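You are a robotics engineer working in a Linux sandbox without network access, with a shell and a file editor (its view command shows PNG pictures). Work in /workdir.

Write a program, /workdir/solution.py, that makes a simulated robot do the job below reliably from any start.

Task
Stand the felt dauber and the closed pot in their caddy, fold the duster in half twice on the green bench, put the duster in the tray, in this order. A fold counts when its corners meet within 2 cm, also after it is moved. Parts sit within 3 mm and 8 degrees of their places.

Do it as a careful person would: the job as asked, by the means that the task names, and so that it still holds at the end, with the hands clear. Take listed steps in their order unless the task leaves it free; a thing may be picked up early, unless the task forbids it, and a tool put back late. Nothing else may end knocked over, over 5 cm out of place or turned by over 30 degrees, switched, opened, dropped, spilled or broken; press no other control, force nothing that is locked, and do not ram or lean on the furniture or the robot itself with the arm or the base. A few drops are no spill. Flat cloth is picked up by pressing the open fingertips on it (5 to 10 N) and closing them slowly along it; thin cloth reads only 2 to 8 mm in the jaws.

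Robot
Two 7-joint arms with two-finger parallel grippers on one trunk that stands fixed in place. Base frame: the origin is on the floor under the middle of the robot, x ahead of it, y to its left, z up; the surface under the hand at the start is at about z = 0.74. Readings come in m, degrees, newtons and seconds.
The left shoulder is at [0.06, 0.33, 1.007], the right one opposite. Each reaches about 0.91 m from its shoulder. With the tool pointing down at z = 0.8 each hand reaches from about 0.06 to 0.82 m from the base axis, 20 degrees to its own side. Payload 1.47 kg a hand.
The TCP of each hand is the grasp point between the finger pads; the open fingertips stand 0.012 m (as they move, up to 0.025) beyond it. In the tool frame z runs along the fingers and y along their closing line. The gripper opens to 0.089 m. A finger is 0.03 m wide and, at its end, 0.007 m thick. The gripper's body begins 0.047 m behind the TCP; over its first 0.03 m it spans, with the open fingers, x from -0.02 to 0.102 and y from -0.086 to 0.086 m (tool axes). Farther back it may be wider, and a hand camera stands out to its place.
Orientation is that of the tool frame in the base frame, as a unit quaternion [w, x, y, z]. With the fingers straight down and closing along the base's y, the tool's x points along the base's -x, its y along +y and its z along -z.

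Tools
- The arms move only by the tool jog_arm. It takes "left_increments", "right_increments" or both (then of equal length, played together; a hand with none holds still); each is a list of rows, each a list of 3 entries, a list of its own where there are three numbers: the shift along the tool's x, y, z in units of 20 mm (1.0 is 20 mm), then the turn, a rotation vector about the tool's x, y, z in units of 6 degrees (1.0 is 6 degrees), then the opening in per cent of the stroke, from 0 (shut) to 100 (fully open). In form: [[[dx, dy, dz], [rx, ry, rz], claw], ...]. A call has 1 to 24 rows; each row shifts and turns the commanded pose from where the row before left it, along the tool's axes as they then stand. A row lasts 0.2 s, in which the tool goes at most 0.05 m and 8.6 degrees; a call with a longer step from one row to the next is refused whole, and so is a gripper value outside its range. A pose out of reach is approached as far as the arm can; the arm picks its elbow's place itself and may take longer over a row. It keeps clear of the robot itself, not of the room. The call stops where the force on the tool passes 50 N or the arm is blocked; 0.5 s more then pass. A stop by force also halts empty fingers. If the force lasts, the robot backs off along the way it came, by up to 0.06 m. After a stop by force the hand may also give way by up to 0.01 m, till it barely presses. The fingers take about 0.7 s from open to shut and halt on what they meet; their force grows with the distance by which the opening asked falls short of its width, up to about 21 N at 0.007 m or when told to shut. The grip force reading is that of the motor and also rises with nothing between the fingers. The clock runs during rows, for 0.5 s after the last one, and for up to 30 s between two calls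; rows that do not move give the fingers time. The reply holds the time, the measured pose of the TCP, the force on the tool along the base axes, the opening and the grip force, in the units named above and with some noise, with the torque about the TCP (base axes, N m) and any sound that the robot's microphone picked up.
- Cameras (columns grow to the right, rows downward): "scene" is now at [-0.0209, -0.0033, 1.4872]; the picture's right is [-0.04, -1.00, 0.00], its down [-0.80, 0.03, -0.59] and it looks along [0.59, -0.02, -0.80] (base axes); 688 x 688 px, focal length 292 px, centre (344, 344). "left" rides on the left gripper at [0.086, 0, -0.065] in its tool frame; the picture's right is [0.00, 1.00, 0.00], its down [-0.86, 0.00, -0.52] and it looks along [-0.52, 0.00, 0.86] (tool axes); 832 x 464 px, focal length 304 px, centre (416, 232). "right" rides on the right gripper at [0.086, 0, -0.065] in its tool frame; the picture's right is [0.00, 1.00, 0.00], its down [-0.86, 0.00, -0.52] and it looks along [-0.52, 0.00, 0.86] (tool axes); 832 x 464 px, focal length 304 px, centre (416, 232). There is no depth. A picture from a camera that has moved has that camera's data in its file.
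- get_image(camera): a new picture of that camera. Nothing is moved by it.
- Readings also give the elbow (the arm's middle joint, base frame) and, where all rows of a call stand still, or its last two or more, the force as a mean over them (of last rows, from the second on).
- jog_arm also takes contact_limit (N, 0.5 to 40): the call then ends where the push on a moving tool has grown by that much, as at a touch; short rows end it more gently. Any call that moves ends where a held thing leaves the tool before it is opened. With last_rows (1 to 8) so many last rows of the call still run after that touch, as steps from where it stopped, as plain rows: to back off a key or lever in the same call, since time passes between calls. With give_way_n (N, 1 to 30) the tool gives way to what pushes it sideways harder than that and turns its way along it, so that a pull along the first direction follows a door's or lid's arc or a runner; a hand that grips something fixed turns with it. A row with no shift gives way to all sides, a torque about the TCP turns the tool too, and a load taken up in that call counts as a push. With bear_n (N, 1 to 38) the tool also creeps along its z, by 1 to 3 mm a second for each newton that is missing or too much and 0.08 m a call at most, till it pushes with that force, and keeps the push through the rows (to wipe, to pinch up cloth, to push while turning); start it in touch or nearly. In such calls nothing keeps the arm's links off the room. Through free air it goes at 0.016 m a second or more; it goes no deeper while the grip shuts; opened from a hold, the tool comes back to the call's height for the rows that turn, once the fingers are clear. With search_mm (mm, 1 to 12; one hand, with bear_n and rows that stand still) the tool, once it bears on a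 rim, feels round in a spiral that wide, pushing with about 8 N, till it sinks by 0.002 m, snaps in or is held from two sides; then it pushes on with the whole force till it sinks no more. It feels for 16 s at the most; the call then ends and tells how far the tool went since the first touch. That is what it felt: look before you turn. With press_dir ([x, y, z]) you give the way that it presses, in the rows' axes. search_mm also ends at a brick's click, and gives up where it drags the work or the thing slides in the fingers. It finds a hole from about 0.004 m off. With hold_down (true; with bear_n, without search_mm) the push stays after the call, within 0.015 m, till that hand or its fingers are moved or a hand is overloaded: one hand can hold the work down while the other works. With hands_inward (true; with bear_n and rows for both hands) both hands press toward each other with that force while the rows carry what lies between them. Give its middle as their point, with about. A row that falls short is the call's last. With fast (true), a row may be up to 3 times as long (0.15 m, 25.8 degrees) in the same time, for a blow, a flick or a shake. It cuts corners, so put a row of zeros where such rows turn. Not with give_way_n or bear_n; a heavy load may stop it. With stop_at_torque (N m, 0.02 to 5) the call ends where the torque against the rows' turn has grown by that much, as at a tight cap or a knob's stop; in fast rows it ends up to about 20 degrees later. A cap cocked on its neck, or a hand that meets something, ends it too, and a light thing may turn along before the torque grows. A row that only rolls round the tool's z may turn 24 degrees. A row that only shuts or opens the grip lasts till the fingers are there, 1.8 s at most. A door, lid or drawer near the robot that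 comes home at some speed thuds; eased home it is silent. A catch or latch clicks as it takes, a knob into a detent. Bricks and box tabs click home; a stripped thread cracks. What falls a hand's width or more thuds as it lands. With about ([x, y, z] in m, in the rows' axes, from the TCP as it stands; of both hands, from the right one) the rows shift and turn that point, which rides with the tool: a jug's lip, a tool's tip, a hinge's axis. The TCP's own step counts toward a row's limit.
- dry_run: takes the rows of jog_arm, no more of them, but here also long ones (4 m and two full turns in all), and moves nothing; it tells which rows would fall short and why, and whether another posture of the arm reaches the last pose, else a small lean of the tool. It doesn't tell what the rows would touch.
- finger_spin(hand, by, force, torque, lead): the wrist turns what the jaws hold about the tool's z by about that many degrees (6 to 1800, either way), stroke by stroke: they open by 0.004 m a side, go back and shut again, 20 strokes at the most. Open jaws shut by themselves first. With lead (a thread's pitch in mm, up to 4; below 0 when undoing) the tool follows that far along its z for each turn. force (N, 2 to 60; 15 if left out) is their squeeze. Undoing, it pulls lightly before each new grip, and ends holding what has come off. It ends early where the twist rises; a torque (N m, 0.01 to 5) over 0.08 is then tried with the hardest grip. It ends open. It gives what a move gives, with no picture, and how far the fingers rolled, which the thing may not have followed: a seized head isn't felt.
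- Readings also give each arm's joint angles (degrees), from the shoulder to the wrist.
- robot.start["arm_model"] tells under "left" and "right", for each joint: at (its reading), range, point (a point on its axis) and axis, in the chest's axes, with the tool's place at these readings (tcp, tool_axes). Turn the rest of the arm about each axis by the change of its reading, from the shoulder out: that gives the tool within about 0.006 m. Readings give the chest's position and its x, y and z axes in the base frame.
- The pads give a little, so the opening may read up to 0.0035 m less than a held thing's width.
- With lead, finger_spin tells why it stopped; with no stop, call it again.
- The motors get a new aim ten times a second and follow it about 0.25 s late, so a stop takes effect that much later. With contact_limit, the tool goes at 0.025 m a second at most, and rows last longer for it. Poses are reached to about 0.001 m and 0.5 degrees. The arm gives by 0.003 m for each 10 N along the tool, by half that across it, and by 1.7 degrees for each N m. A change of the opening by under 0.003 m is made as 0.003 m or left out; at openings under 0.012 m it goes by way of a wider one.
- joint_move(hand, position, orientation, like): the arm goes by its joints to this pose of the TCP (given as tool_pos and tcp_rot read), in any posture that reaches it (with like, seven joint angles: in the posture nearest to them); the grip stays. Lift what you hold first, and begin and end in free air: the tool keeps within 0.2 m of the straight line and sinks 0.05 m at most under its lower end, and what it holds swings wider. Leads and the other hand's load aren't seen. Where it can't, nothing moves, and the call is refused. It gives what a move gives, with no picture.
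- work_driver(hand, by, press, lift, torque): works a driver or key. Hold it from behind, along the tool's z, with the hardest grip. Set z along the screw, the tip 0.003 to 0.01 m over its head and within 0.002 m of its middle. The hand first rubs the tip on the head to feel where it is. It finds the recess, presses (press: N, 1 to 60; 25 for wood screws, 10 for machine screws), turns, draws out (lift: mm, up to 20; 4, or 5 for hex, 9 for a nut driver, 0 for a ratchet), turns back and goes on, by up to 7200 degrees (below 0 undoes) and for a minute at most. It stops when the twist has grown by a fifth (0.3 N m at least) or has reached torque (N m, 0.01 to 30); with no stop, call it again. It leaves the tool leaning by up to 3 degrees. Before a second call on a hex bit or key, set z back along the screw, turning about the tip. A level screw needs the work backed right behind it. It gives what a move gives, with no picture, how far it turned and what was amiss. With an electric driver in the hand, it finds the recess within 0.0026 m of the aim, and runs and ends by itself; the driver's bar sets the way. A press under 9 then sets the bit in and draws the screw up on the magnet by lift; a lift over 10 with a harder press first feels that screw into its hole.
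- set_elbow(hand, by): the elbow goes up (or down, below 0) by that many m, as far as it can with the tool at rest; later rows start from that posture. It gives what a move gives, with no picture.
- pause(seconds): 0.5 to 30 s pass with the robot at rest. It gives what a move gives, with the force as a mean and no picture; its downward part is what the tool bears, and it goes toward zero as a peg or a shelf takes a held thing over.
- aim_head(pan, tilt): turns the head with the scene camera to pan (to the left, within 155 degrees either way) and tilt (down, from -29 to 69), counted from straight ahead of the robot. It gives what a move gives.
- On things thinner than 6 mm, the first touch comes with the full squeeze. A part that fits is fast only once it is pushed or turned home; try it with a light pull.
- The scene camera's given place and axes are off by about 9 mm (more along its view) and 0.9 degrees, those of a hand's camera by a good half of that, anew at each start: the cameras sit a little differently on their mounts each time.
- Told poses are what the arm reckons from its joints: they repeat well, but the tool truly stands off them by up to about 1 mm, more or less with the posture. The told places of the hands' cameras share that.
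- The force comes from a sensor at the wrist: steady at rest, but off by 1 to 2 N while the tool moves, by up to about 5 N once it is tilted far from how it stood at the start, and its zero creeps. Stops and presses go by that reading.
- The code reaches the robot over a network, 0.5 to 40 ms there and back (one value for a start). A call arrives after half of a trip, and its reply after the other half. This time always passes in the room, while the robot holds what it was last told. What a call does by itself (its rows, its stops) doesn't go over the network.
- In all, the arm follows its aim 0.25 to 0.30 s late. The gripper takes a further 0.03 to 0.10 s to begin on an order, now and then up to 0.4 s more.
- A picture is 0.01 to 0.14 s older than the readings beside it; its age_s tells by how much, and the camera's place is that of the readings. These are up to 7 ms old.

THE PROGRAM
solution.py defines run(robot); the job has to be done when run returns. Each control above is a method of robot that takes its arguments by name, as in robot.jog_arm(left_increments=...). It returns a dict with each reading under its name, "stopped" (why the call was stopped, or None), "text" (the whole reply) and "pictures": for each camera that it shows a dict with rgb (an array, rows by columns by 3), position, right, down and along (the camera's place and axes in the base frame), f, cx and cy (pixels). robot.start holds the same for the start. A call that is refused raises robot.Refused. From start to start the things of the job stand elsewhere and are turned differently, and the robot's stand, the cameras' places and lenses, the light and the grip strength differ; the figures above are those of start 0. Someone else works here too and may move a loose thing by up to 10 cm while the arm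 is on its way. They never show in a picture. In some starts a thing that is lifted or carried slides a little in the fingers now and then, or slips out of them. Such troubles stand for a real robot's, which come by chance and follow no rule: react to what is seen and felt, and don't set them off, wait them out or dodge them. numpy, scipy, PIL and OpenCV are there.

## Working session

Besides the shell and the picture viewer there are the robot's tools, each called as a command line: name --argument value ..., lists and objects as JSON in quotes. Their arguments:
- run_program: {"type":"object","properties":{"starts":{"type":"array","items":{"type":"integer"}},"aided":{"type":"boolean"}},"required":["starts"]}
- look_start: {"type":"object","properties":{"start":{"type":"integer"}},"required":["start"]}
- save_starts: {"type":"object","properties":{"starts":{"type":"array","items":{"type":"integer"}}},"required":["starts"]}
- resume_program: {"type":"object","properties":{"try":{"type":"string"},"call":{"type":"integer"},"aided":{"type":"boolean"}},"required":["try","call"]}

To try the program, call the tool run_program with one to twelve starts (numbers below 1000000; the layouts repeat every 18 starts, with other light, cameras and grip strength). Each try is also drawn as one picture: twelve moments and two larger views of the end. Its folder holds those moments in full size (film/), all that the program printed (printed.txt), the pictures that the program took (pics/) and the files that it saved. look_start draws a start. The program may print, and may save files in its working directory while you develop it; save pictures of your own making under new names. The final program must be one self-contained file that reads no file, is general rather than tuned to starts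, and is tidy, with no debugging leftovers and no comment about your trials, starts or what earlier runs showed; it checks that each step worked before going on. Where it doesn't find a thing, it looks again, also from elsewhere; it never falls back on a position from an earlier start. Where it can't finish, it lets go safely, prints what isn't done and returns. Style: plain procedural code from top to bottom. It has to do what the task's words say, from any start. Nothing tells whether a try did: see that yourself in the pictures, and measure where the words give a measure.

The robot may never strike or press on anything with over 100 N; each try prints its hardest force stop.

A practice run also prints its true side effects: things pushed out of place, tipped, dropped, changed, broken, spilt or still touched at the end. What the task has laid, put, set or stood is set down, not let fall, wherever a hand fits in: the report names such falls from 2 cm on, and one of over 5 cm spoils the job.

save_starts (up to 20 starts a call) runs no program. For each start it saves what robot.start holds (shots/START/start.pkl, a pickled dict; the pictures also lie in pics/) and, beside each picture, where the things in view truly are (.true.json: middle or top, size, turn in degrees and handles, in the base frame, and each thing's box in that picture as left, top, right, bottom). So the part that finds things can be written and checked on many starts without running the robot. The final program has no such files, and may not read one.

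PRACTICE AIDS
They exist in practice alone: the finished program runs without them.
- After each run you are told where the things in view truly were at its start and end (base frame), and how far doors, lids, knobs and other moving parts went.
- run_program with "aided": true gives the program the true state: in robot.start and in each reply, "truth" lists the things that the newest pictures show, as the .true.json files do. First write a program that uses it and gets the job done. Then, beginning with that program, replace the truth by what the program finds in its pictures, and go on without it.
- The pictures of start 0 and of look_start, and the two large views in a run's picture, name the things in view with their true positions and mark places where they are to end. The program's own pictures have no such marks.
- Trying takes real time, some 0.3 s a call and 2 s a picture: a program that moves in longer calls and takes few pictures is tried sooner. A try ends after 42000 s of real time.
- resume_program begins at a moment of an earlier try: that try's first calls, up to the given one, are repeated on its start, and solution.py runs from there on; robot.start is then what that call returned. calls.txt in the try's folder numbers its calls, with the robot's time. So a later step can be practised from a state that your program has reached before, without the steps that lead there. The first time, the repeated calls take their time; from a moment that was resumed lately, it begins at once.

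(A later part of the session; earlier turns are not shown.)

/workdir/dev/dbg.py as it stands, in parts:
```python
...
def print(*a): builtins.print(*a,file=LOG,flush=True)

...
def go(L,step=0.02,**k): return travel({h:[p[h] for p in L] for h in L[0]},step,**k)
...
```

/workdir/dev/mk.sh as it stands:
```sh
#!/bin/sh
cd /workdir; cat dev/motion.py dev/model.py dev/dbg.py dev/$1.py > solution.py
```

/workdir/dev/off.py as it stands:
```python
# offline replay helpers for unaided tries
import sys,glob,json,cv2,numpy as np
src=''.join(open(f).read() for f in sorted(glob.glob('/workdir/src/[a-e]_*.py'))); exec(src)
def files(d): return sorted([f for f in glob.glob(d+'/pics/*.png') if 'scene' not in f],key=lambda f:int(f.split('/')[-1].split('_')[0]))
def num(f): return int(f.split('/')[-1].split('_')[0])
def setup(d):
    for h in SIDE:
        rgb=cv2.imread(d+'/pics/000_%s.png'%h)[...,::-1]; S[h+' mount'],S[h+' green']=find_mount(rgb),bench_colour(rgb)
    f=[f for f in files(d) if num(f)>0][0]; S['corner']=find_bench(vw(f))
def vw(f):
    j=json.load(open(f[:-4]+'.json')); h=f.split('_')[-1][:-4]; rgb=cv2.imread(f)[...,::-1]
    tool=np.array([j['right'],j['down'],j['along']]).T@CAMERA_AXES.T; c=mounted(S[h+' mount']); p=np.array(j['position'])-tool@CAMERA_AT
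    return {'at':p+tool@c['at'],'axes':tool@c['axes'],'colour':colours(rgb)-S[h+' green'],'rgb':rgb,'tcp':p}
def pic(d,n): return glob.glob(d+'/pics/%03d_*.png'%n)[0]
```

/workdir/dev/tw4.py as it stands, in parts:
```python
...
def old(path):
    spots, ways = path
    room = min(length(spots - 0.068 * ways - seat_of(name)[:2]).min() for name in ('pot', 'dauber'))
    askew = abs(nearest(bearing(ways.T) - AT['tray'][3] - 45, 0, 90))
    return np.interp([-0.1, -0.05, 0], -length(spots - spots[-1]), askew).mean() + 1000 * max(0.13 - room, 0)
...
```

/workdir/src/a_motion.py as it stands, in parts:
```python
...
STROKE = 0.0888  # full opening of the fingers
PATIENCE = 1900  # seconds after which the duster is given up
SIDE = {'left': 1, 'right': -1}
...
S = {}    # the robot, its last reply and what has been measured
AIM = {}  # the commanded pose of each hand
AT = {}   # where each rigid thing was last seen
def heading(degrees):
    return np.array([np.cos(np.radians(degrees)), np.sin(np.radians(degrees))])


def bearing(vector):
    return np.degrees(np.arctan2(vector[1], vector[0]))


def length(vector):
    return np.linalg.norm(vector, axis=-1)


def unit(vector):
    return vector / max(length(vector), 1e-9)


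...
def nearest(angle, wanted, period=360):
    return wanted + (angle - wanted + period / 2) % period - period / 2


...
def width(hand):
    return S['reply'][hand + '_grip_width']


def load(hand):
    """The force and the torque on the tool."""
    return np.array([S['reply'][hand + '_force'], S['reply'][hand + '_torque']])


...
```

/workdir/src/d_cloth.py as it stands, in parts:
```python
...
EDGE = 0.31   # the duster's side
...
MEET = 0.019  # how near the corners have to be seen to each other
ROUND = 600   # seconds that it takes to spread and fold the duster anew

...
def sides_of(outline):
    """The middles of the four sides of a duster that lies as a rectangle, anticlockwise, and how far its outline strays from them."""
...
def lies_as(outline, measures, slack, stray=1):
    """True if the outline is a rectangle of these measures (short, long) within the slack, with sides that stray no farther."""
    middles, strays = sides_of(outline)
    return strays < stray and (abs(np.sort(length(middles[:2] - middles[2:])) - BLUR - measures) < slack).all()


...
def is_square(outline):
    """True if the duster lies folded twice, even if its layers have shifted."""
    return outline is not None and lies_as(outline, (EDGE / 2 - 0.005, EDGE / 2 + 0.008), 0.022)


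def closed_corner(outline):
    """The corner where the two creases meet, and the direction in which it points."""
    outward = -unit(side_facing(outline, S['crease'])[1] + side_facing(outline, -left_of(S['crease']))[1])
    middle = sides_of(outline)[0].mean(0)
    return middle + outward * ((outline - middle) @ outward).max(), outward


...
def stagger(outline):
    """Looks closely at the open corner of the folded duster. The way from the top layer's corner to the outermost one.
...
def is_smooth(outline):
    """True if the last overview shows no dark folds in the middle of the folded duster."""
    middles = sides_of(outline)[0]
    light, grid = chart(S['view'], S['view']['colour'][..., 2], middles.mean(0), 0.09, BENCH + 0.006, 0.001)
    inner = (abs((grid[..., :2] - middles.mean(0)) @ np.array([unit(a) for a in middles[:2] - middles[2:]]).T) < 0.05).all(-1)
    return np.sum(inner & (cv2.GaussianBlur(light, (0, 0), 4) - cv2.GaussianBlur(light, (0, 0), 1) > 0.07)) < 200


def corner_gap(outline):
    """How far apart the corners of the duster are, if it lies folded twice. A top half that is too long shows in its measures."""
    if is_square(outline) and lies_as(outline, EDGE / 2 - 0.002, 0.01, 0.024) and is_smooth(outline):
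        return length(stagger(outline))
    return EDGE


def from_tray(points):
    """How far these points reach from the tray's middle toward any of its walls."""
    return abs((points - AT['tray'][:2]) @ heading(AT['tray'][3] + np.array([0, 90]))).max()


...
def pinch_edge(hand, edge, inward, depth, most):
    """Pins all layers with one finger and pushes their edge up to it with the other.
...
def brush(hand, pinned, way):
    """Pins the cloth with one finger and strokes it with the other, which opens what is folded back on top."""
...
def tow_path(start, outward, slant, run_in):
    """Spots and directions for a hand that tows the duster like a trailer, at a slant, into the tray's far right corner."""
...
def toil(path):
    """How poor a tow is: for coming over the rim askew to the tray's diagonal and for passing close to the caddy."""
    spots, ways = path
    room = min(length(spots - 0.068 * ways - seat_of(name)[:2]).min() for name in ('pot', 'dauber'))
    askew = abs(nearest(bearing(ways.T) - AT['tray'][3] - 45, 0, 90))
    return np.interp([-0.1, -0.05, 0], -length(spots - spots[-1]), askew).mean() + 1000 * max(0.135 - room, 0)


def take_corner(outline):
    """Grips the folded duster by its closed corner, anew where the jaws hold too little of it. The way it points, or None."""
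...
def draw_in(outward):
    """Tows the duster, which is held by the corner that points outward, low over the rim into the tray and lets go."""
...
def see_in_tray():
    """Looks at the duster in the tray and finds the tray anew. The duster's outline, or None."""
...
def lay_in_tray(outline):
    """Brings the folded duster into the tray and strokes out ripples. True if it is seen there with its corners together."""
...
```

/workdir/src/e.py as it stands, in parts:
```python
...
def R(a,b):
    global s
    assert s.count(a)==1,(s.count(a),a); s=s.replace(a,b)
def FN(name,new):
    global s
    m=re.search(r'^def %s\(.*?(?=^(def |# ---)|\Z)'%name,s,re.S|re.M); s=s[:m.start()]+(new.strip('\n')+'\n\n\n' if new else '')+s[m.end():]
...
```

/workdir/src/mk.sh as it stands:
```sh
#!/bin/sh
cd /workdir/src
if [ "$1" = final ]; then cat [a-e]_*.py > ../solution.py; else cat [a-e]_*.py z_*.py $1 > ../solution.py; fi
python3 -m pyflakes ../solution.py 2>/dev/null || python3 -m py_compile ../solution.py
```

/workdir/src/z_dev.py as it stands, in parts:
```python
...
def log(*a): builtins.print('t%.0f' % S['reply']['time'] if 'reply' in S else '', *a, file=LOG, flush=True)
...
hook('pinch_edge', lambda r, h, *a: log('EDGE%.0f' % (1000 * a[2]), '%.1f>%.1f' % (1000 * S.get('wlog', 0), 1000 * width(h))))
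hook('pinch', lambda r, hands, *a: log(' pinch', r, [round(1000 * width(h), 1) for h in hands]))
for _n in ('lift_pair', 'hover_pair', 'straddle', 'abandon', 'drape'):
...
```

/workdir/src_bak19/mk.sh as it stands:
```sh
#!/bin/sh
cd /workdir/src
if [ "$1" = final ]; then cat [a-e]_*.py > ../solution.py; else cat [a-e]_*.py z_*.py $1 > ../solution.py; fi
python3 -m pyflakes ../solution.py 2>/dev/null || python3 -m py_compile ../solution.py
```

View /workdir/dev/v.jpg

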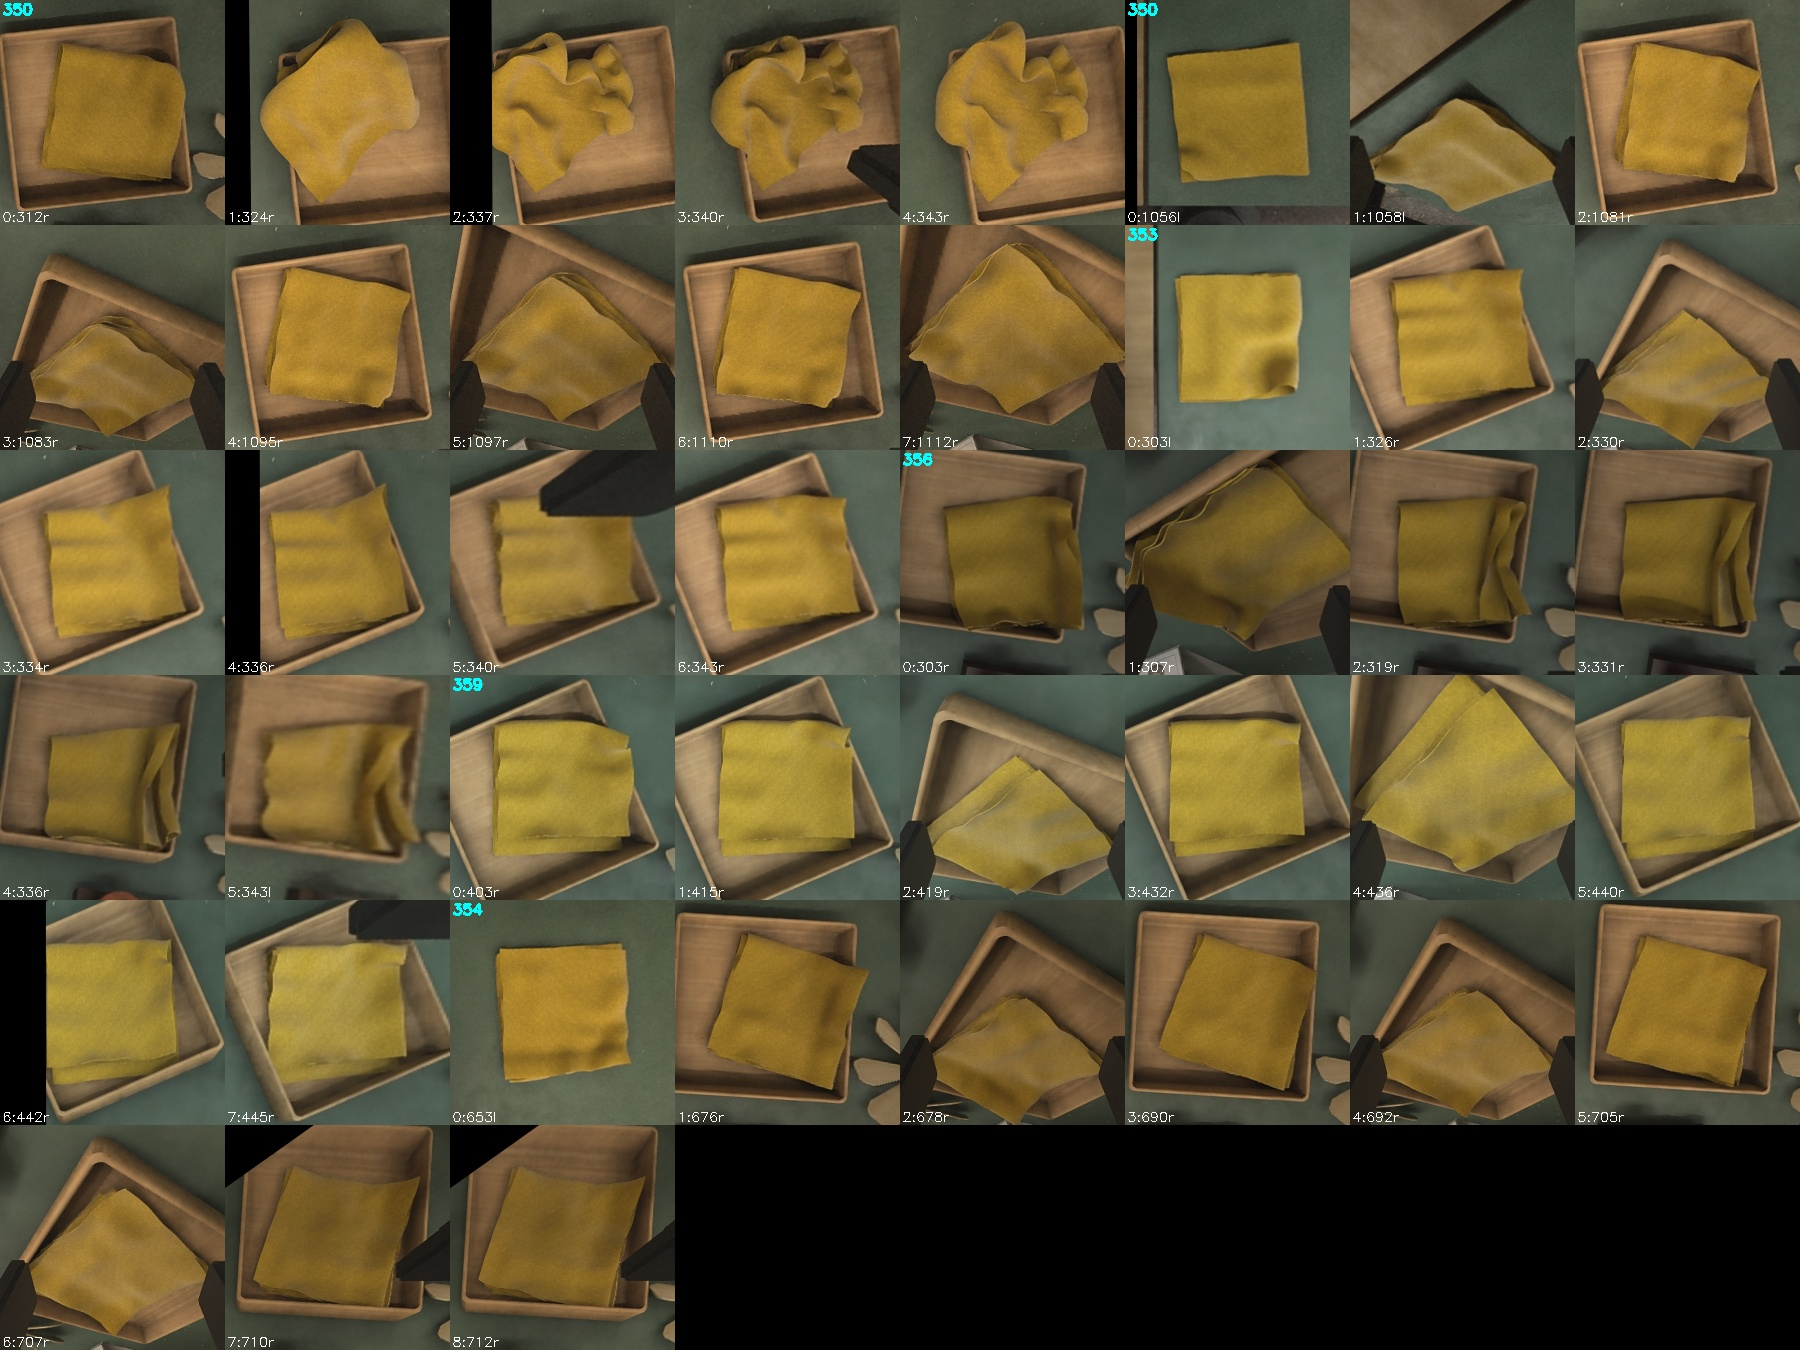

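```bash
cd /workdir/dev; cat > ov.py <<'E'
import off; from off import *
import pickle,re
for d in sorted(glob.glob('/workdir/runs/18[67]_*')):
    try: D=pickle.load(open(d+'/data.pkl','rb'))
    except Exception: continue
    L=open(d+'/log.txt').read().split('\n')
    for i,l in enumerate(L):
        if 'DRAW_IN' in l:
            t=float(l.split()[0][1:]); e=[x for x in L[:i] if 'EDGE' in x][-1].split()[1:]
            k=next(k for k,x in enumerate(D) if x['time']>t); x=D[k]; AT.clear(); AT.update(x['AT']); old=AT['tray'].copy()
            p=D[k-1]; S['crease']=p['S']['crease']; c,outw=closed_corner(p['outline']); st=c-int(e[0][4:])/1000*outw
            sl=min(((toil(tow_path(st,outw,s,r)),s) for s in (25,30,35,40,45) for r in np.arange(0.14,0.27,0.02)))[1]
            m=next(m for m in (re.search(r'find tray \((-?\d+) (-?\d+)\) (-?\d+)',y) for y in L[i:]) if m); tr=np.array([float(a) for a in m.groups()]); tr[:2]/=1000
            ac=nearest(tr[2],-90,90); o=x['outline']; q=(o-tr[:2])@heading(ac+np.array([0,90])); mid=sides_of(o)[0]
            print(d[14:],'L%d'%(int(d.split('start')[1])%18),*e,'sl',sl,'right %.0f left %.0f far %.0f near %.0f'%(q[:,0].max()*1000,-q[:,0].min()*1000,q[:,1].max()*1000,-q[:,1].min()*1000),'mid',((mid.mean(0)-tr[:2])@heading(ac+np.array([0,90]))*1000).round(),'turn %.0f'%nearest(bearing(mid[0]-mid[2])-ac,0,90),'push',((tr[:2]-old[:2])@heading(ac+np.array([0,90]))*1000).round())
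E
python3 ov.py; cd ..; python3 - <<'E'
import glob,re
n=0; seen=set()
for f in sorted(glob.glob('runs/*/log.txt')):
    s=open(f).read(); st=re.search(r'start(\d+)',f).group(1)
    if 'pick ' not in s or st in seen: continue
    seen.add(st); n+=1; L=s.split('\n')
    for i,l in enumerate(L):
        if re.search(r'carry \w+ \w+ False',l) or (re.search(r'insert \w+ \w+ False',l)):
            name=l.split()[3]; r=re.search(r'row (\d+)',L[i-1]); print(f[5:-8],'L%d'%(int(st)%18),l.split(' F [')[0][:60],r and r.group(0),re.search(r'foot.*',l) and re.search(r'foot.*',l).group(0),re.search('STOW %s (\w+)'%name,s).group(1))
print(n)
E
```

```text
186_start274 L4 EDGE50 3.1>3.1 sl 30 right 117 left 92 far 99 near 104 mid [12.  1.] turn -24 push [8. 3.]
186_start319 L13 EDGE50 5.6>5.6 sl 45 right 108 left 61 far 78 near 90 mid [22. -7.] turn -2 push [ 0. -1.]
186_start321 L15 EDGE50 3.3>3.3 sl 45 right 116 left 70 far 101 near 81 mid [21.  9.] turn -12 push [ 1. -0.]
186_start322 L16 EDGE50 2.9>2.9 sl 25 right 116 left 92 far 71 near 131 mid [ 16. -32.] turn -23 push [10. 30.]
186_start330 L6 EDGE50 8.4>8.4 sl 25 right 121 left 83 far 102 near 106 mid [18. -1.] turn -23 push [13.  2.]
186_start331 L7 EDGE50 2.9>2.9 sl 30 right 117 left 81 far 74 near 100 mid [ 21. -17.] turn -10 push [5. 1.]
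186_start339 L15 EDGE50 2.8>2.8 sl 45 right 108 left 72 far 73 near 89 mid [18. -8.] turn -2 push [-0. -0.]
186_start340 L16 EDGE50 3.2>3.2 sl 25 right 106 left 94 far 103 near 101 mid [10.  4.] turn -27 push [9. 2.]
186_start342 L0 EDGE50 3.6>3.6 sl 45 right 113 left 56 far 83 near 82 mid [29.  1.] turn -3 push [3. 2.]
186_start344 L2 EDGE50 6.4>6.4 sl 35 right 117 left 84 far 100 near 92 mid [18.  8.] turn -21 push [5. 1.]
186_start346 L4 EDGE56 4.5>4.5 sl 30 right 127 left 71 far 89 near 100 mid [28. -7.] turn -16 push [7. 2.]
187_start349 L7 EDGE61 4.7>4.7 sl 35 right 130 left 55 far 83 near 92 mid [38. -6.] turn -10 push [10.  3.]
187_start350 L8 EDGE56 4.0>4.0 sl 30 right 124 left 68 far 90 near 94 mid [33. -6.] turn -15 push [6. 2.]
187_start350 L8 EDGE56 3.6>3.6 sl 35 right 119 left 77 far 101 near 91 mid [20.  4.] turn -19 push [5. 1.]
032_start18 L0 t129 carry right pot False (499 -238 809) w16.8 row 4 foot 744.0 tilt 0 False
032_start19 L1 t43 carry right pot False (322 -115 809) w0.0 row 4 foot 740.0 tilt 0 False
032_start25 L7 t129 carry right pot False (300 -49 809) w9.6 row 6 foot 740.0 tilt 0 True
037_start31 L13 t103 insert right pot False (359 -224 789) w48.4 None foot 744.0 tilt 0 True
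037_start31 L13 t144 insert right pot False (357 -228 790) w48.4 None foot 744.0 tilt 0 True
063_start40 L4 t55 carry right pot False (510 -145 809) w0.0 row 7 foot 740.0 tilt 0 True
071_start56 L2 t53 carry right pot False (450 -113 805) w0.0 row 5 foot 740.0 tilt 0 True
073_start83 L11 t30 carry right dauber False (332 -184 815) w0.0 row 11 foot 732.0 tilt 124 False
087_start98 L8 t81 carry right pot False (559 -297 809) w0.0 row 11 foot 735.0 tilt 25 True
101_start108 L0 t54 carry right pot False (496 -186 805) w0.0 row 7 foot 740.0 tilt 0 True
118_start127 L1 t54 carry right pot False (365 -173 805) w0.0 row 8 foot 740.0 tilt 0 True
118_start132 L6 t49 carry right pot False (403 -163 844) w0.0 row 5 foot 740.0 tilt 0 True
131_start142 L16 t53 insert right pot False (448 -120 803) w48.9 None foot 753.0 tilt 4 True
147_start181 L1 t51 carry right pot False (356 -163 806) w0.0 row 8 foot 740.0 tilt 0 True
149_start187 L7 t41 carry left dauber False (337 -17 815) w0.0 row 15 foot 756.0 tilt 0 False
152_start203 L5 t53 carry right pot False (407 -147 809) w0.0 row 5 foot 740.0 tilt 0 True
162_start246 L12 t51 carry right pot False (362 -152 809) w0.0 row 8 foot 734.0 tilt 30 True
171_start270 L0 t53 carry right pot False (493 -233 805) w0.0 row 9 foot 736.0 tilt 30 False
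181_start274 L4 t55 carry right pot False (511 -150 809) w0.0 row 7 foot 740.0 tilt 0 True
181_start275 L5 t29 carry right dauber False (517 -310 815) w0.0 row 13 foot 736.0 tilt 116 False
182_start292 L4 t54 carry right pot False (508 -106 809) w0.0 row 4 foot 740.0 tilt 0 True
182_start294 L6 t51 carry right pot False (395 -169 844) w0.0 row 5 foot 740.0 tilt 0 True
182_start294 L6 t91 insert right pot False (512 -107 793) w48.4 None foot 744.0 tilt 0 True
182_start294 L6 t113 carry right pot False (394 -164 848) w3.6 row 5 foot 740.0 tilt 0 True
182_start296 L8 t91 insert right pot False (556 -313 792) w48.5 None foot 744.0 tilt 0 True
182_start300 L12 t51 carry right pot False (369 -98 806) w0.0 row 5 foot 740.0 tilt 0 True
185_start347 L5 t32 carry right dauber False (516 -307 815) w0.0 row 13 foot 755.0 tilt 14 False
187_start348 L6 t54 carry right pot False (488 -116 844) w0.0 row 10 None False
187_start352 L10 t53 carry right pot False (453 -205 804) w0.0 row 8 None True
236Traceback (most recent call last):
  File "/workdir/dev/ov.py", line 13, in <module>
    m=next(m for m in (re.search(r'find tray \((-?\d+) (-?\d+)\) (-?\d+)',y) for y in L[i:]) if m); tr=np.array([float(a) for a in m.groups()]); tr[:2]/=1000
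StopIteration
<stdin>:9: SyntaxWarning: invalid escape sequence '\w'
```

```bash
cd /workdir/dev; sed -i "s/18\[67\]_\*/187_*/; s/for y in L\[i:\]) if m); tr=np.array(\[float(a) for a in m.groups()\]); tr\[:2\]\/=1000/for y in L[i:]+['find tray (%d %d) %d'%(old[0]*1000,old[1]*1000,old[3])]) if m); tr=np.array([float(a) for a in m.groups()]); tr[:2]\/=1000/" ov.py; python3 ov.py; grep -h "find tray" ../runs/187_start351/log.txt; grep -c "find tray None" ../runs/187_*/log.txt | cut -d: -f2 | tr '\n' ' '; sed -n '/DRAW_IN/,$p' ../runs/187_start351/log.txt | head -8; sed -n '/^def find(/,/^def /p' ../src/b_sight.py
```

```text
187_start349 L7 EDGE61 4.7>4.7 sl 35 right 130 left 55 far 83 near 92 mid [38. -6.] turn -10 push [10.  3.]
187_start350 L8 EDGE56 4.0>4.0 sl 30 right 124 left 68 far 90 near 94 mid [33. -6.] turn -15 push [6. 2.]
187_start350 L8 EDGE56 3.6>3.6 sl 35 right 119 left 77 far 101 near 91 mid [20.  4.] turn -19 push [5. 1.]
187_start351 L9 EDGE56 3.5>3.5 sl 35 right 129 left 73 far 105 near 91 mid [29.  9.] turn -20 push [-0. -0.]
187_start352 L10 EDGE56 4.3>4.3 sl 25 right 120 left 88 far 105 near 104 mid [17.  5.] turn -26 push [10.  0.]
187_start353 L11 EDGE61 3.6>3.6 sl 25 right 136 left 59 far 85 near 103 mid [37. -9.] turn -15 push [10.  3.]
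187_start353 L11 EDGE52 6.4>6.4 sl 25 right 128 left 64 far 97 near 108 mid [34. -9.] turn -21 push [9. 8.]
187_start354 L12 EDGE61 5.6>5.6 sl 30 right 136 left 56 far 89 near 96 mid [39. -2.] turn -13 push [8. 1.]
187_start355 L13 EDGE56 4.9>4.9 sl 45 right 97 left 76 far 81 near 88 mid [12.  1.] turn -7 push [ 0. -1.]
187_start356 L14 EDGE52 10.9>10.9 sl 45 right 141 left 48 far 69 near 109 mid [ 48. -22.] turn 14 push [-1. -0.]
187_start356 L14 EDGE61 4.9>4.9 sl 45 right 129 left 54 far 88 near 83 mid [35.  5.] turn -7 push [4. 1.]
187_start357 L15 EDGE56 4.4>4.4 sl 45 right 117 left 54 far 80 near 86 mid [30. -3.] turn -4 push [-0.  0.]
187_start358 L16 EDGE52 3.6>3.6 sl 25 right 126 left 77 far 101 near 98 mid [27.  7.] turn -29 push [9. 3.]
187_start359 L17 EDGE61 6.9>6.9 sl 25 right 138 left 68 far 101 near 98 mid [41. -1.] turn -24 push [9. 2.]
187_start359 L17 EDGE61 8.4>8.4 sl 25 right 140 left 69 far 98 near 98 mid [36. -2.] turn -20 push [8. 2.]
t14  find tray (728 -150) 79 sc0.96 err 
t86  find tray (728 -150) 79 sc0.93 err 
t479  find tray None 
t482  find tray None 
t484  find tray None 
t487  find tray None 
t489  find tray None 
t492  find tray None 
t496  find tray None 
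0 0 5 7 3 6 0 0 0 0 5 6 t474 DRAW_IN  
t479 T A0.27 160x160 s8 
t479  find tray None 
t482  find tray None 
t484  find tray None 
t487  find tray None 
t489  find tray None 
t492  find tray None 
def find(view, name, centre, half, foot=BENCH):
    """The place of a thing within half metres of centre, or None."""
    points, colour, size, period = THINGS[name]
    likeness = like(view['colour'], colour) ** 0.5
    if name == 'pot':
        likeness = np.maximum(likeness, like(view['colour'], WAX) ** 0.5)
    likeness, grid = chart(view, likeness, centre, half + size, foot + points[:, 2].max() / 2, 0.002)
    blob = cv2.GaussianBlur(likeness, (0, 0), size / 0.006) - 0.7 * cv2.GaussianBlur(likeness, (0, 0), size / 0.0025)
    peaks = np.argwhere((blob == cv2.dilate(blob, np.ones((9, 9)))) & (blob > 0.03) & (np.abs(grid[..., :2] - centre[:2]) < half + size / 2).all(-1))
    best = (0.5, None)
    for spot in [grid[i, j] for i, j in sorted(peaks, key=lambda p: -blob[tuple(p)])[:5]] + [centre]:
        shifts = np.arange(-3, 4) * size / 10 if period else [0]
        trials = [np.r_[spot[:2] + [dx, dy], foot, turn] for turn in range(0, max(period, 1), 15) for dx in shifts for dy in shifts]
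        place = fit(view, name, fit(view, name, max(trials, key=lambda t: match(view, name, t))))
        best = max(best, (match(view, name, place), place), key=lambda b: b[0])
    return orient_caddy(view, best[1]) if name == 'caddy' and best[1] is not None else best[1]


def find_bench(view):
```

```bash
cd /workdir/dev; sed -i "s/187_\*/18[67]_*/; s/^            print(d\[14:\].*/            print('%.0f:%.0f'%(1000*length(st-sides_of(p['outline'])[0].mean(0)),1000*(mid.mean(0)-tr[:2])@heading(ac)),end=' ')/" ov.py; python3 ov.py | tr ' ' '\n' | sort | tr '\n' ' '; cd ..; cp -r src src_bak20; cd src; cat ../dev/eh.py - > e.py <<'E'
FN('corner_gap','''def corner_gap(outline):
    """How far apart the corners of the duster are, if it lies folded twice.

    A top half that is too long shows in its measures, which are less sure where a wall of the tray may lift an edge.
    """
    if is_square(outline) and lies_as(outline, EDGE / 2 - 0.002, 0.014 if from_tray(outline) < 0.15 else 0.01, 0.024) and is_smooth(outline):
        return length(stagger(outline))
    return EDGE
''')
R("pinch_edge('left', start, way, depth, 0.0078)","pinch_edge('left', start, way, depth, 0.007)")
FN('tow_path','''def tow_path(start, middle, slant, run_in):
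    """Spots and directions for a hand that tows the duster like a trailer, at a slant, toward the tray's far right corner.

    The nearer to its middle the duster is held, the sooner the hand stops.
    """
    across, outward = nearest(AT['tray'][3], -90, 90), unit(start - middle)
    way = heading(across + slant)
    goal = AT['tray'][:2] + 0.083 * heading(across + 0.75 * slant - 2) - (0.066 - length(start - middle)) * heading(across)
    first, last = start - 0.12 * outward, goal - 0.12 * way
    axle = BPoly(np.array([first, first + 0.05 * outward, last - run_in * way, last - run_in / 2 * way, last])[:, None], [0, 1])
    t = np.linspace(0, 1, 25) ** 1.5
    ways = axle(t, 1) / length(axle(t, 1))[:, None]
    return axle(t) + 0.12 * ways, ways
''')
R("anew where the jaws hold too little of it. The way it points, or None.","anew where the jaws hold too little of it. Where its middle lies, or None.")
R("""width('right') > least:
            return outward""","""width('right') > least:
            return sides_of(outline)[0].mean(0)""")
R('''def draw_in(outward):
    """Tows the duster, which is held by the corner that points outward, low over the rim into the tray and lets go."""
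    spots, ways = min((tow_path(AIM['right'][:2], outward, slant, run_in)''','''def draw_in(middle):
    """Tows the duster, which lies round this middle and is held by a corner, low over the rim into the tray and lets go."""
    spots, ways = min((tow_path(AIM['right'][:2], middle, slant, run_in)''')
R("nearest(bearing(ways.T) - bearing(outward), 0)","nearest(bearing(ways.T) - bearing(ways[0]), 0)")
FN('lay_in_tray','''def lay_in_tray(outline):
    """Brings the folded duster into the tray and strokes out ripples. True if it is seen there with its corners together."""
    middle = take_corner(outline)
    if middle is None:
        return False
    draw_in(middle)
    outline = see_in_tray()
    gap = corner_gap(outline)
    if gap > 0.016 and is_square(outline):
        outward = closed_corner(outline)[1]
        brush('right', sides_of(outline)[0].mean(0) + 0.045 * outward, -outward)
        outline = see_in_tray()
        gap = corner_gap(outline)
    return gap < MEET and from_tray(outline) < 0.145
''')
open('d_cloth.py','w').write(s)
E
python3 e.py; sed -i 's/^PATIENCE = 1900/PATIENCE = 1200/' a_motion.py; sed -i 's/^ROUND = 600 /ROUND = 550 /' d_cloth.py; sed -i "s/hook('pinch', lambda r, hands, \*a:/hook('pinch', lambda r, hands, *a, **k:/" z_dev.py; sh mk.sh; tail -22 d_cloth.py; cd ../dev; python3 - <<'E'
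import off; from off import *
from tw import lay
import pickle
for st in range(349,360):
    D=pickle.load(open('/workdir/runs/187_start%d/close.pkl'%st,'rb')) if glob.glob('/workdir/runs/187_start%d/close.pkl'%st) else []
    c=D[0]; AT.clear(); AT.update(c['AT']); S['crease']=c['crease']; o=c['outline']; k,w=closed_corner(o); m=sides_of(o)[0].mean(0); s0=k-0.056*w
    t,sl,r=min((toil(tow_path(s0,m,s,r)),s,r) for s in (25,30,35,40,45) for r in np.arange(0.14,0.27,0.02)); sp,wy=tow_path(s0,m,sl,r); ac=nearest(AT['tray'][3],-90,90)
    print(st,sl,round(r,2),round(t),((sp[-1]-AT['tray'][:2])@heading(ac+np.array([0,90]))*1000).round(),end=' | ')
E
```

```text
37:36 38:37 39:38 39:41 40:35 42:39 45:27 48:28 49:48 50:34 53:30 53:33 57:16 57:17 57:20 57:21 58:18 58:29 60:18 60:22 61:29 62:12 62:21 63:12 64:10 65:18         survey(['tray'])
    else:
        AT['tray'] = tray
    return outline


def lay_in_tray(outline):
    """Brings the folded duster into the tray and strokes out ripples. True if it is seen there with its corners together."""
    middle = take_corner(outline)
    if middle is None:
        return False
    draw_in(middle)
    outline = see_in_tray()
    gap = corner_gap(outline)
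    if gap > 0.016 and is_square(outline):
        outward = closed_corner(outline)[1]
        brush('right', sides_of(outline)[0].mean(0) + 0.045 * outward, -outward)
        outline = see_in_tray()
        gap = corner_gap(outline)
    return gap < MEET and from_tray(outline) < 0.145


349 35 0.14 16 [64. 34.] | 350 30 0.26 16 [65. 29.] | 351 40 0.26 9 [65. 39.] | 352 30 0.26 16 [68. 29.] | 353 25 0.14 51 [66. 24.] | 354 30 0.26 16 [69. 29.] | 355 45 0.26 1 [67. 44.] | 356 45 0.26 2 [60. 44.] | 357 45 0.26 1 [57. 44.] | 358 25 0.26 21 [69. 24.] | 359 25 0.14 42 [70. 24.] | 
```

```bash
cd /workdir/src; sed -i 's/(0.066 - length(start - middle))/(0.063 - length(start - middle))/' d_cloth.py; sh mk.sh; grep -n -E "^PATIENCE|^ROUND|0.063 -" ../solution.py
```

```text
16:PATIENCE = 1200  # seconds after which the duster is given up
596:ROUND = 550   # seconds that it takes to spread and fold the duster anew
1190:    goal = AT['tray'][:2] + 0.083 * heading(across + 0.75 * slant - 2) - (0.063 - length(start - middle)) * heading(across)
```

run_program --starts '[360,361,362,363,364,365,366,367,368,369,370,371]'

```text
start 360: the program ran to its end; ended at 459 s after 263 calls; force stops 0; side effects: none; picture: runs/188_start360/film.png
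truly, at the start (base frame, m): caddy middle [0.496, -0.263, 0.748], turned -86.0 degrees; turned pot middle [0.501, -0.103, 0.759], turned -87.0 degrees; turned lid middle [0.41, -0.083, 0.756], turned -51.0 degrees; felt dauber middle [0.403, -0.231, 0.767], turned -127.0 degrees; duster middle [0.547, 0.089, 0.759], its own corners [[0.579, 0.126, 0.743], [0.646, 0.093, 0.761], [0.447, 0.03, 0.741], [0.511, 0.157, 0.744]], 25% lying open; green bench top [0.69, -0.37, 0.74], turned 180.0 degrees; tray top [0.69, -0.236, 0.745], turned -115.0 degrees; maple pillar middle [0.462, -0.423, 0.822], turned -90.0 degrees; maple pillar middle [0.462, -0.471, 0.822], turned -90.0 degrees; red candle middle [0.408, -0.423, 0.78], turned -90.0 degrees; maple pillar middle [0.462, -0.519, 0.822], turned -90.0 degrees; red candle middle [0.408, -0.471, 0.78], turned -90.0 degrees; maple pillar middle [0.462, -0.567, 0.822], turned -90.0 degrees; red candle middle [0.408, -0.519, 0.78], turned -90.0 degrees; pillar rack middle [0.435, -0.495, 0.752], turned -90.0 degrees; red candle middle [0.408, -0.567, 0.78], turned -90.0 degrees
truly, at the end (base frame, m): caddy middle [0.496, -0.263, 0.748], turned -86.0 degrees; turned pot middle [0.495, -0.235, 0.763], turned -87.0 degrees; turned lid middle [0.496, -0.235, 0.79], turned -53.0 degrees; felt dauber middle [0.5, -0.306, 0.771], turned -126.0 degrees; duster middle [0.683, -0.24, 0.748], its own corners [[0.649, -0.138, 0.746], [0.65, -0.137, 0.747], [0.64, -0.148, 0.748], [0.643, -0.148, 0.752]], 26% lying open; green bench top [0.69, -0.37, 0.74], turned 180.0 degrees; tray top [0.69, -0.236, 0.745], turned -115.0 degrees; maple pillar middle [0.462, -0.567, 0.822], turned -90.0 degrees; maple pillar middle [0.462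, -0.519, 0.822], turned -90.0 degrees; maple pillar middle [0.462, -0.471, 0.822], turned -90.0 degrees; maple pillar middle [0.462, -0.423, 0.822], turned -90.0 degrees; red candle middle [0.408, -0.567, 0.78], turned -90.0 degrees; red candle middle [0.408, -0.519, 0.78], turned -90.0 degrees; turned tree middle [0.408, -0.646, 0.783], turned -90.0 degrees; red candle middle [0.408, -0.471, 0.78], turned -90.0 degrees; turned tree middle [0.408, -0.693, 0.783], turned -90.0 degrees
truly, parts that move: postal carton back bottom flap turns from 90 (shut) to 0 (open) degrees: 0 at the start, 0 to 0 on the way, 0 at the end; postal carton back wall turns from 90 (shut) to 0 (open) degrees: 178 at the start, 178 to 178 on the way, 178 at the end; postal carton back top flap turns from 90 (shut) to 0 (open) degrees: 0 at the start, 0 to 0 on the way, 0 at the end; postal carton front bottom flap turns from 90 (shut) to 0 (open) degrees: 0 at the start, 0 to 0 on the way, 0 at the end; postal carton left bottom flap turns from 90 (shut) to 0 (open) degrees: 0 at the start, 0 to 0 on the way, 0 at the end; postal carton left wall turns from 90 (shut) to 0 (open) degrees: 2 at the start, 2 to 2 on the way, 2 at the end; postal carton left top flap turns from 90 (shut) to 0 (open) degrees: 0 at the start, 0 to 0 on the way, 0 at the end
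Done.

start 361: the program ran to its end; ended at 553 s after 306 calls; force stops 0; side effects: none; picture: runs/188_start361/film.png
truly, at the start (base frame, m): caddy middle [0.397, -0.249, 0.748], turned -96.0 degrees; turned pot middle [0.304, -0.088, 0.759], turned -106.0 degrees; turned lid middle [0.295, -0.236, 0.756], turned -151.0 degrees; felt dauber middle [0.398, -0.358, 0.767], turned 32.0 degrees; duster middle [0.403, 0.031, 0.756], its own corners [[0.436, 0.053, 0.741], [0.491, -0.007, 0.764], [0.294, -0.011, 0.741], [0.383, 0.107, 0.741]], 26% lying open; green bench top [0.59, -0.37, 0.74], turned 180.0 degrees; tray top [0.581, -0.246, 0.745], turned -82.0 degrees; maple pillar middle [0.362, -0.423, 0.822], turned -90.0 degrees; maple pillar middle [0.362, -0.471, 0.822], turned -90.0 degrees; red candle middle [0.308, -0.423, 0.78], turned -90.0 degrees; maple pillar middle [0.362, -0.519, 0.822], turned -90.0 degrees; red candle middle [0.308, -0.471, 0.78], turned -90.0 degrees; tray middle [0.581, -0.246, 0.755], turned -82.0 degrees; maple pillar middle [0.362, -0.567, 0.822], turned -90.0 degrees; red candle middle [0.308, -0.519, 0.78], turned -90.0 degrees; pillar rack middle [0.335, -0.495, 0.752], turned -90.0 degrees
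truly, at the end (base frame, m): caddy middle [0.398, -0.249, 0.748], turned -96.0 degrees; turned pot middle [0.401, -0.221, 0.763], turned -106.0 degrees; turned lid middle [0.402, -0.221, 0.79], turned -151.0 degrees; felt dauber middle [0.393, -0.293, 0.771], turned 31.0 degrees; duster middle [0.574, -0.252, 0.748], its own corners [[0.517, -0.167, 0.749], [0.512, -0.167, 0.746], [0.511, -0.171, 0.747], [0.511, -0.165, 0.748]], 26% lying open; green bench top [0.59, -0.37, 0.74], turned 180.0 degrees; tray top [0.581, -0.246, 0.745], turned -82.0 degrees; maple pillar middle [0.362, -0.567, 0.822], turned -90.0 degrees; maple pillar middle [0.362, -0.519, 0.822], turned -90.0 degrees; maple pillar middle [0.362, -0.471, 0.822], turned -90.0 degrees; maple pillar middle [0.362, -0.423, 0.822], turned -90.0 degrees; red candle middle [0.308, -0.567, 0.78], turned -90.0 degrees; red candle middle [0.308, -0.519, 0.78], turned -90.0 degrees; postal carton back wall middle [0.43, 0.6, 0.751], turned to 178.0 degrees (shut 90.0, open 0.0); turned tree middle [0.308, -0.646, 0.783], turned -90.0 degrees; red candle middle [0.308, -0.471, 0.78], turned -90.0 degrees
truly, parts that move: postal carton back wall turns from 90 (shut) to 0 (open) degrees: 178 at the start, 178 to 178 on the way, 178 at the end; postal carton back bottom flap turns from 90 (shut) to 0 (open) degrees: 0 at the start, 0 to 0 on the way, 0 at the end; postal carton back top flap turns from 90 (shut) to 0 (open) degrees: 0 at the start, 0 to 0 on the way, 0 at the end; postal carton front bottom flap turns from 90 (shut) to 0 (open) degrees: 0 at the start, 0 to 0 on the way, 0 at the end; postal carton left wall turns from 90 (shut) to 0 (open) degrees: 2 at the start, 2 to 2 on the way, 2 at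 the end; postal carton left bottom flap turns from 90 (shut) to 0 (open) degrees: 0 at the start, 0 to 0 on the way, 0 at the end; postal carton left top flap turns from 90 (shut) to 0 (open) degrees: 0 at the start, 0 to 0 on the way, 0 at the end
Done.

start 362: the program ran to its end; ended at 627 s after 358 calls; force stops 0; side effects: none; picture: runs/188_start362/film.png
truly, at the start (base frame, m): caddy middle [0.46, -0.245, 0.748], turned -75.0 degrees; turned pot middle [0.45, -0.071, 0.759], turned 76.0 degrees; turned lid middle [0.348, -0.209, 0.756], turned -109.0 degrees; felt dauber middle [0.335, -0.069, 0.767], turned -178.0 degrees; duster middle [0.507, 0.125, 0.756], its own corners [[0.525, 0.175, 0.741], [0.609, 0.163, 0.755], [0.42, 0.036, 0.741], [0.459, 0.19, 0.741]], 27% lying open; green bench top [0.64, -0.32, 0.74], turned 180.0 degrees; tray top [0.649, -0.207, 0.745], turned -81.0 degrees; maple pillar middle [0.412, -0.373, 0.822], turned -90.0 degrees; maple pillar middle [0.412, -0.421, 0.822], turned -90.0 degrees; maple pillar middle [0.412, -0.469, 0.822], turned -90.0 degrees; maple pillar middle [0.412, -0.517, 0.822], turned -90.0 degrees; red candle middle [0.358, -0.373, 0.78], turned -90.0 degrees; red candle middle [0.358, -0.421, 0.78], turned -90.0 degrees; vane wheel middle [0.578, -0.43, 0.763], turned -90.0 degrees; pillar rack middle [0.385, -0.445, 0.752], turned -90.0 degrees; red candle middle [0.358, -0.469, 0.78], turned -90.0 degrees
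truly, at the end (base frame, m): caddy middle [0.461, -0.245, 0.748], turned -75.0 degrees; turned pot middle [0.455, -0.218, 0.763], turned 78.0 degrees; turned lid middle [0.455, -0.218, 0.79], turned -108.0 degrees; felt dauber middle [0.472, -0.287, 0.771], turned -178.0 degrees; duster middle [0.64, -0.215, 0.749], its own corners [[0.569, -0.146, 0.752], [0.57, -0.13, 0.746], [0.567, -0.135, 0.752], [0.568, -0.147, 0.751]], 26% lying open; green bench top [0.64, -0.32, 0.74], turned 180.0 degrees; tray top [0.649, -0.207, 0.745], turned -81.0 degrees; maple pillar middle [0.412, -0.517, 0.822], turned -90.0 degrees; maple pillar middle [0.412, -0.469, 0.822], turned -90.0 degrees; maple pillar middle [0.412, -0.421, 0.822], turned -90.0 degrees; turned tree middle [0.358, -0.596, 0.783], turned -90.0 degrees; red candle middle [0.358, -0.517, 0.78], turned -90.0 degrees; turned tree middle [0.358, -0.643, 0.783], turned -90.0 degrees; red candle middle [0.358, -0.469, 0.78], turned -90.0 degrees; maple pillar middle [0.412, -0.373, 0.822], turned -90.0 degrees; fan shaft middle [0.358, -0.784, 0.825], turned -90.0 degrees
truly, parts that move: postal carton right bottom flap turns from 90 (shut) to 0 (open) degrees: -0 at the start, -0 to -0 on the way, -0 at the end; postal carton back bottom flap turns from 90 (shut) to 0 (open) degrees: 0 at the start, 0 to 0 on the way, 0 at the end; postal carton right wall turns from 90 (shut) to 0 (open) degrees: 2 at the start, 2 to 2 on the way, 2 at the end; postal carton back wall turns from 90 (shut) to 0 (open) degrees: 178 at the start, 178 to 178 on the way, 178 at the end; postal carton right top flap turns from 90 (shut) to 0 (open) degrees: -0 at the start, -0 to -0 on the way, -0 at the end; postal carton back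 top flap turns from 90 (shut) to 0 (open) degrees: 0 at the start, 0 to 0 on the way, 0 at the end; postal carton front bottom flap turns from 90 (shut) to 0 (open) degrees: 0 at the start, 0 to 0 on the way, 0 at the end; postal carton left bottom flap turns from 90 (shut) to 0 (open) degrees: 0 at the start, 0 to 0 on the way, 0 at the end
Done.

start 363: the program ran to its end; ended at 462 s after 251 calls; force stops 0; side effects: none; picture: runs/188_start363/film.png
truly, at the start (base frame, m): caddy middle [0.4, -0.1, 0.748], turned -90.0 degrees; turned pot middle [0.301, -0.05, 0.759], turned 38.0 degrees; turned lid middle [0.372, 0.063, 0.756], turned -110.0 degrees; felt dauber middle [0.384, -0.203, 0.767], turned 22.0 degrees; duster middle [0.463, 0.233, 0.756], its own corners [[0.508, 0.251, 0.741], [0.549, 0.168, 0.761], [0.335, 0.225, 0.741], [0.469, 0.322, 0.741]], 29% lying open; green bench top [0.59, -0.22, 0.74], turned 180.0 degrees; tray top [0.589, -0.086, 0.745], turned -80.0 degrees; maple pillar middle [0.362, -0.273, 0.822], turned -90.0 degrees; maple pillar middle [0.362, -0.321, 0.822], turned -90.0 degrees; red candle middle [0.308, -0.273, 0.78], turned -90.0 degrees; maple pillar middle [0.362, -0.369, 0.822], turned -90.0 degrees; red candle middle [0.308, -0.321, 0.78], turned -90.0 degrees; tray middle [0.589, -0.086, 0.755], turned -80.0 degrees; vane wheel middle [0.528, -0.33, 0.763], turned -90.0 degrees; maple pillar middle [0.362, -0.417, 0.822], turned -90.0 degrees; pillar rack middle [0.335, -0.345, 0.752], turned -90.0 degrees
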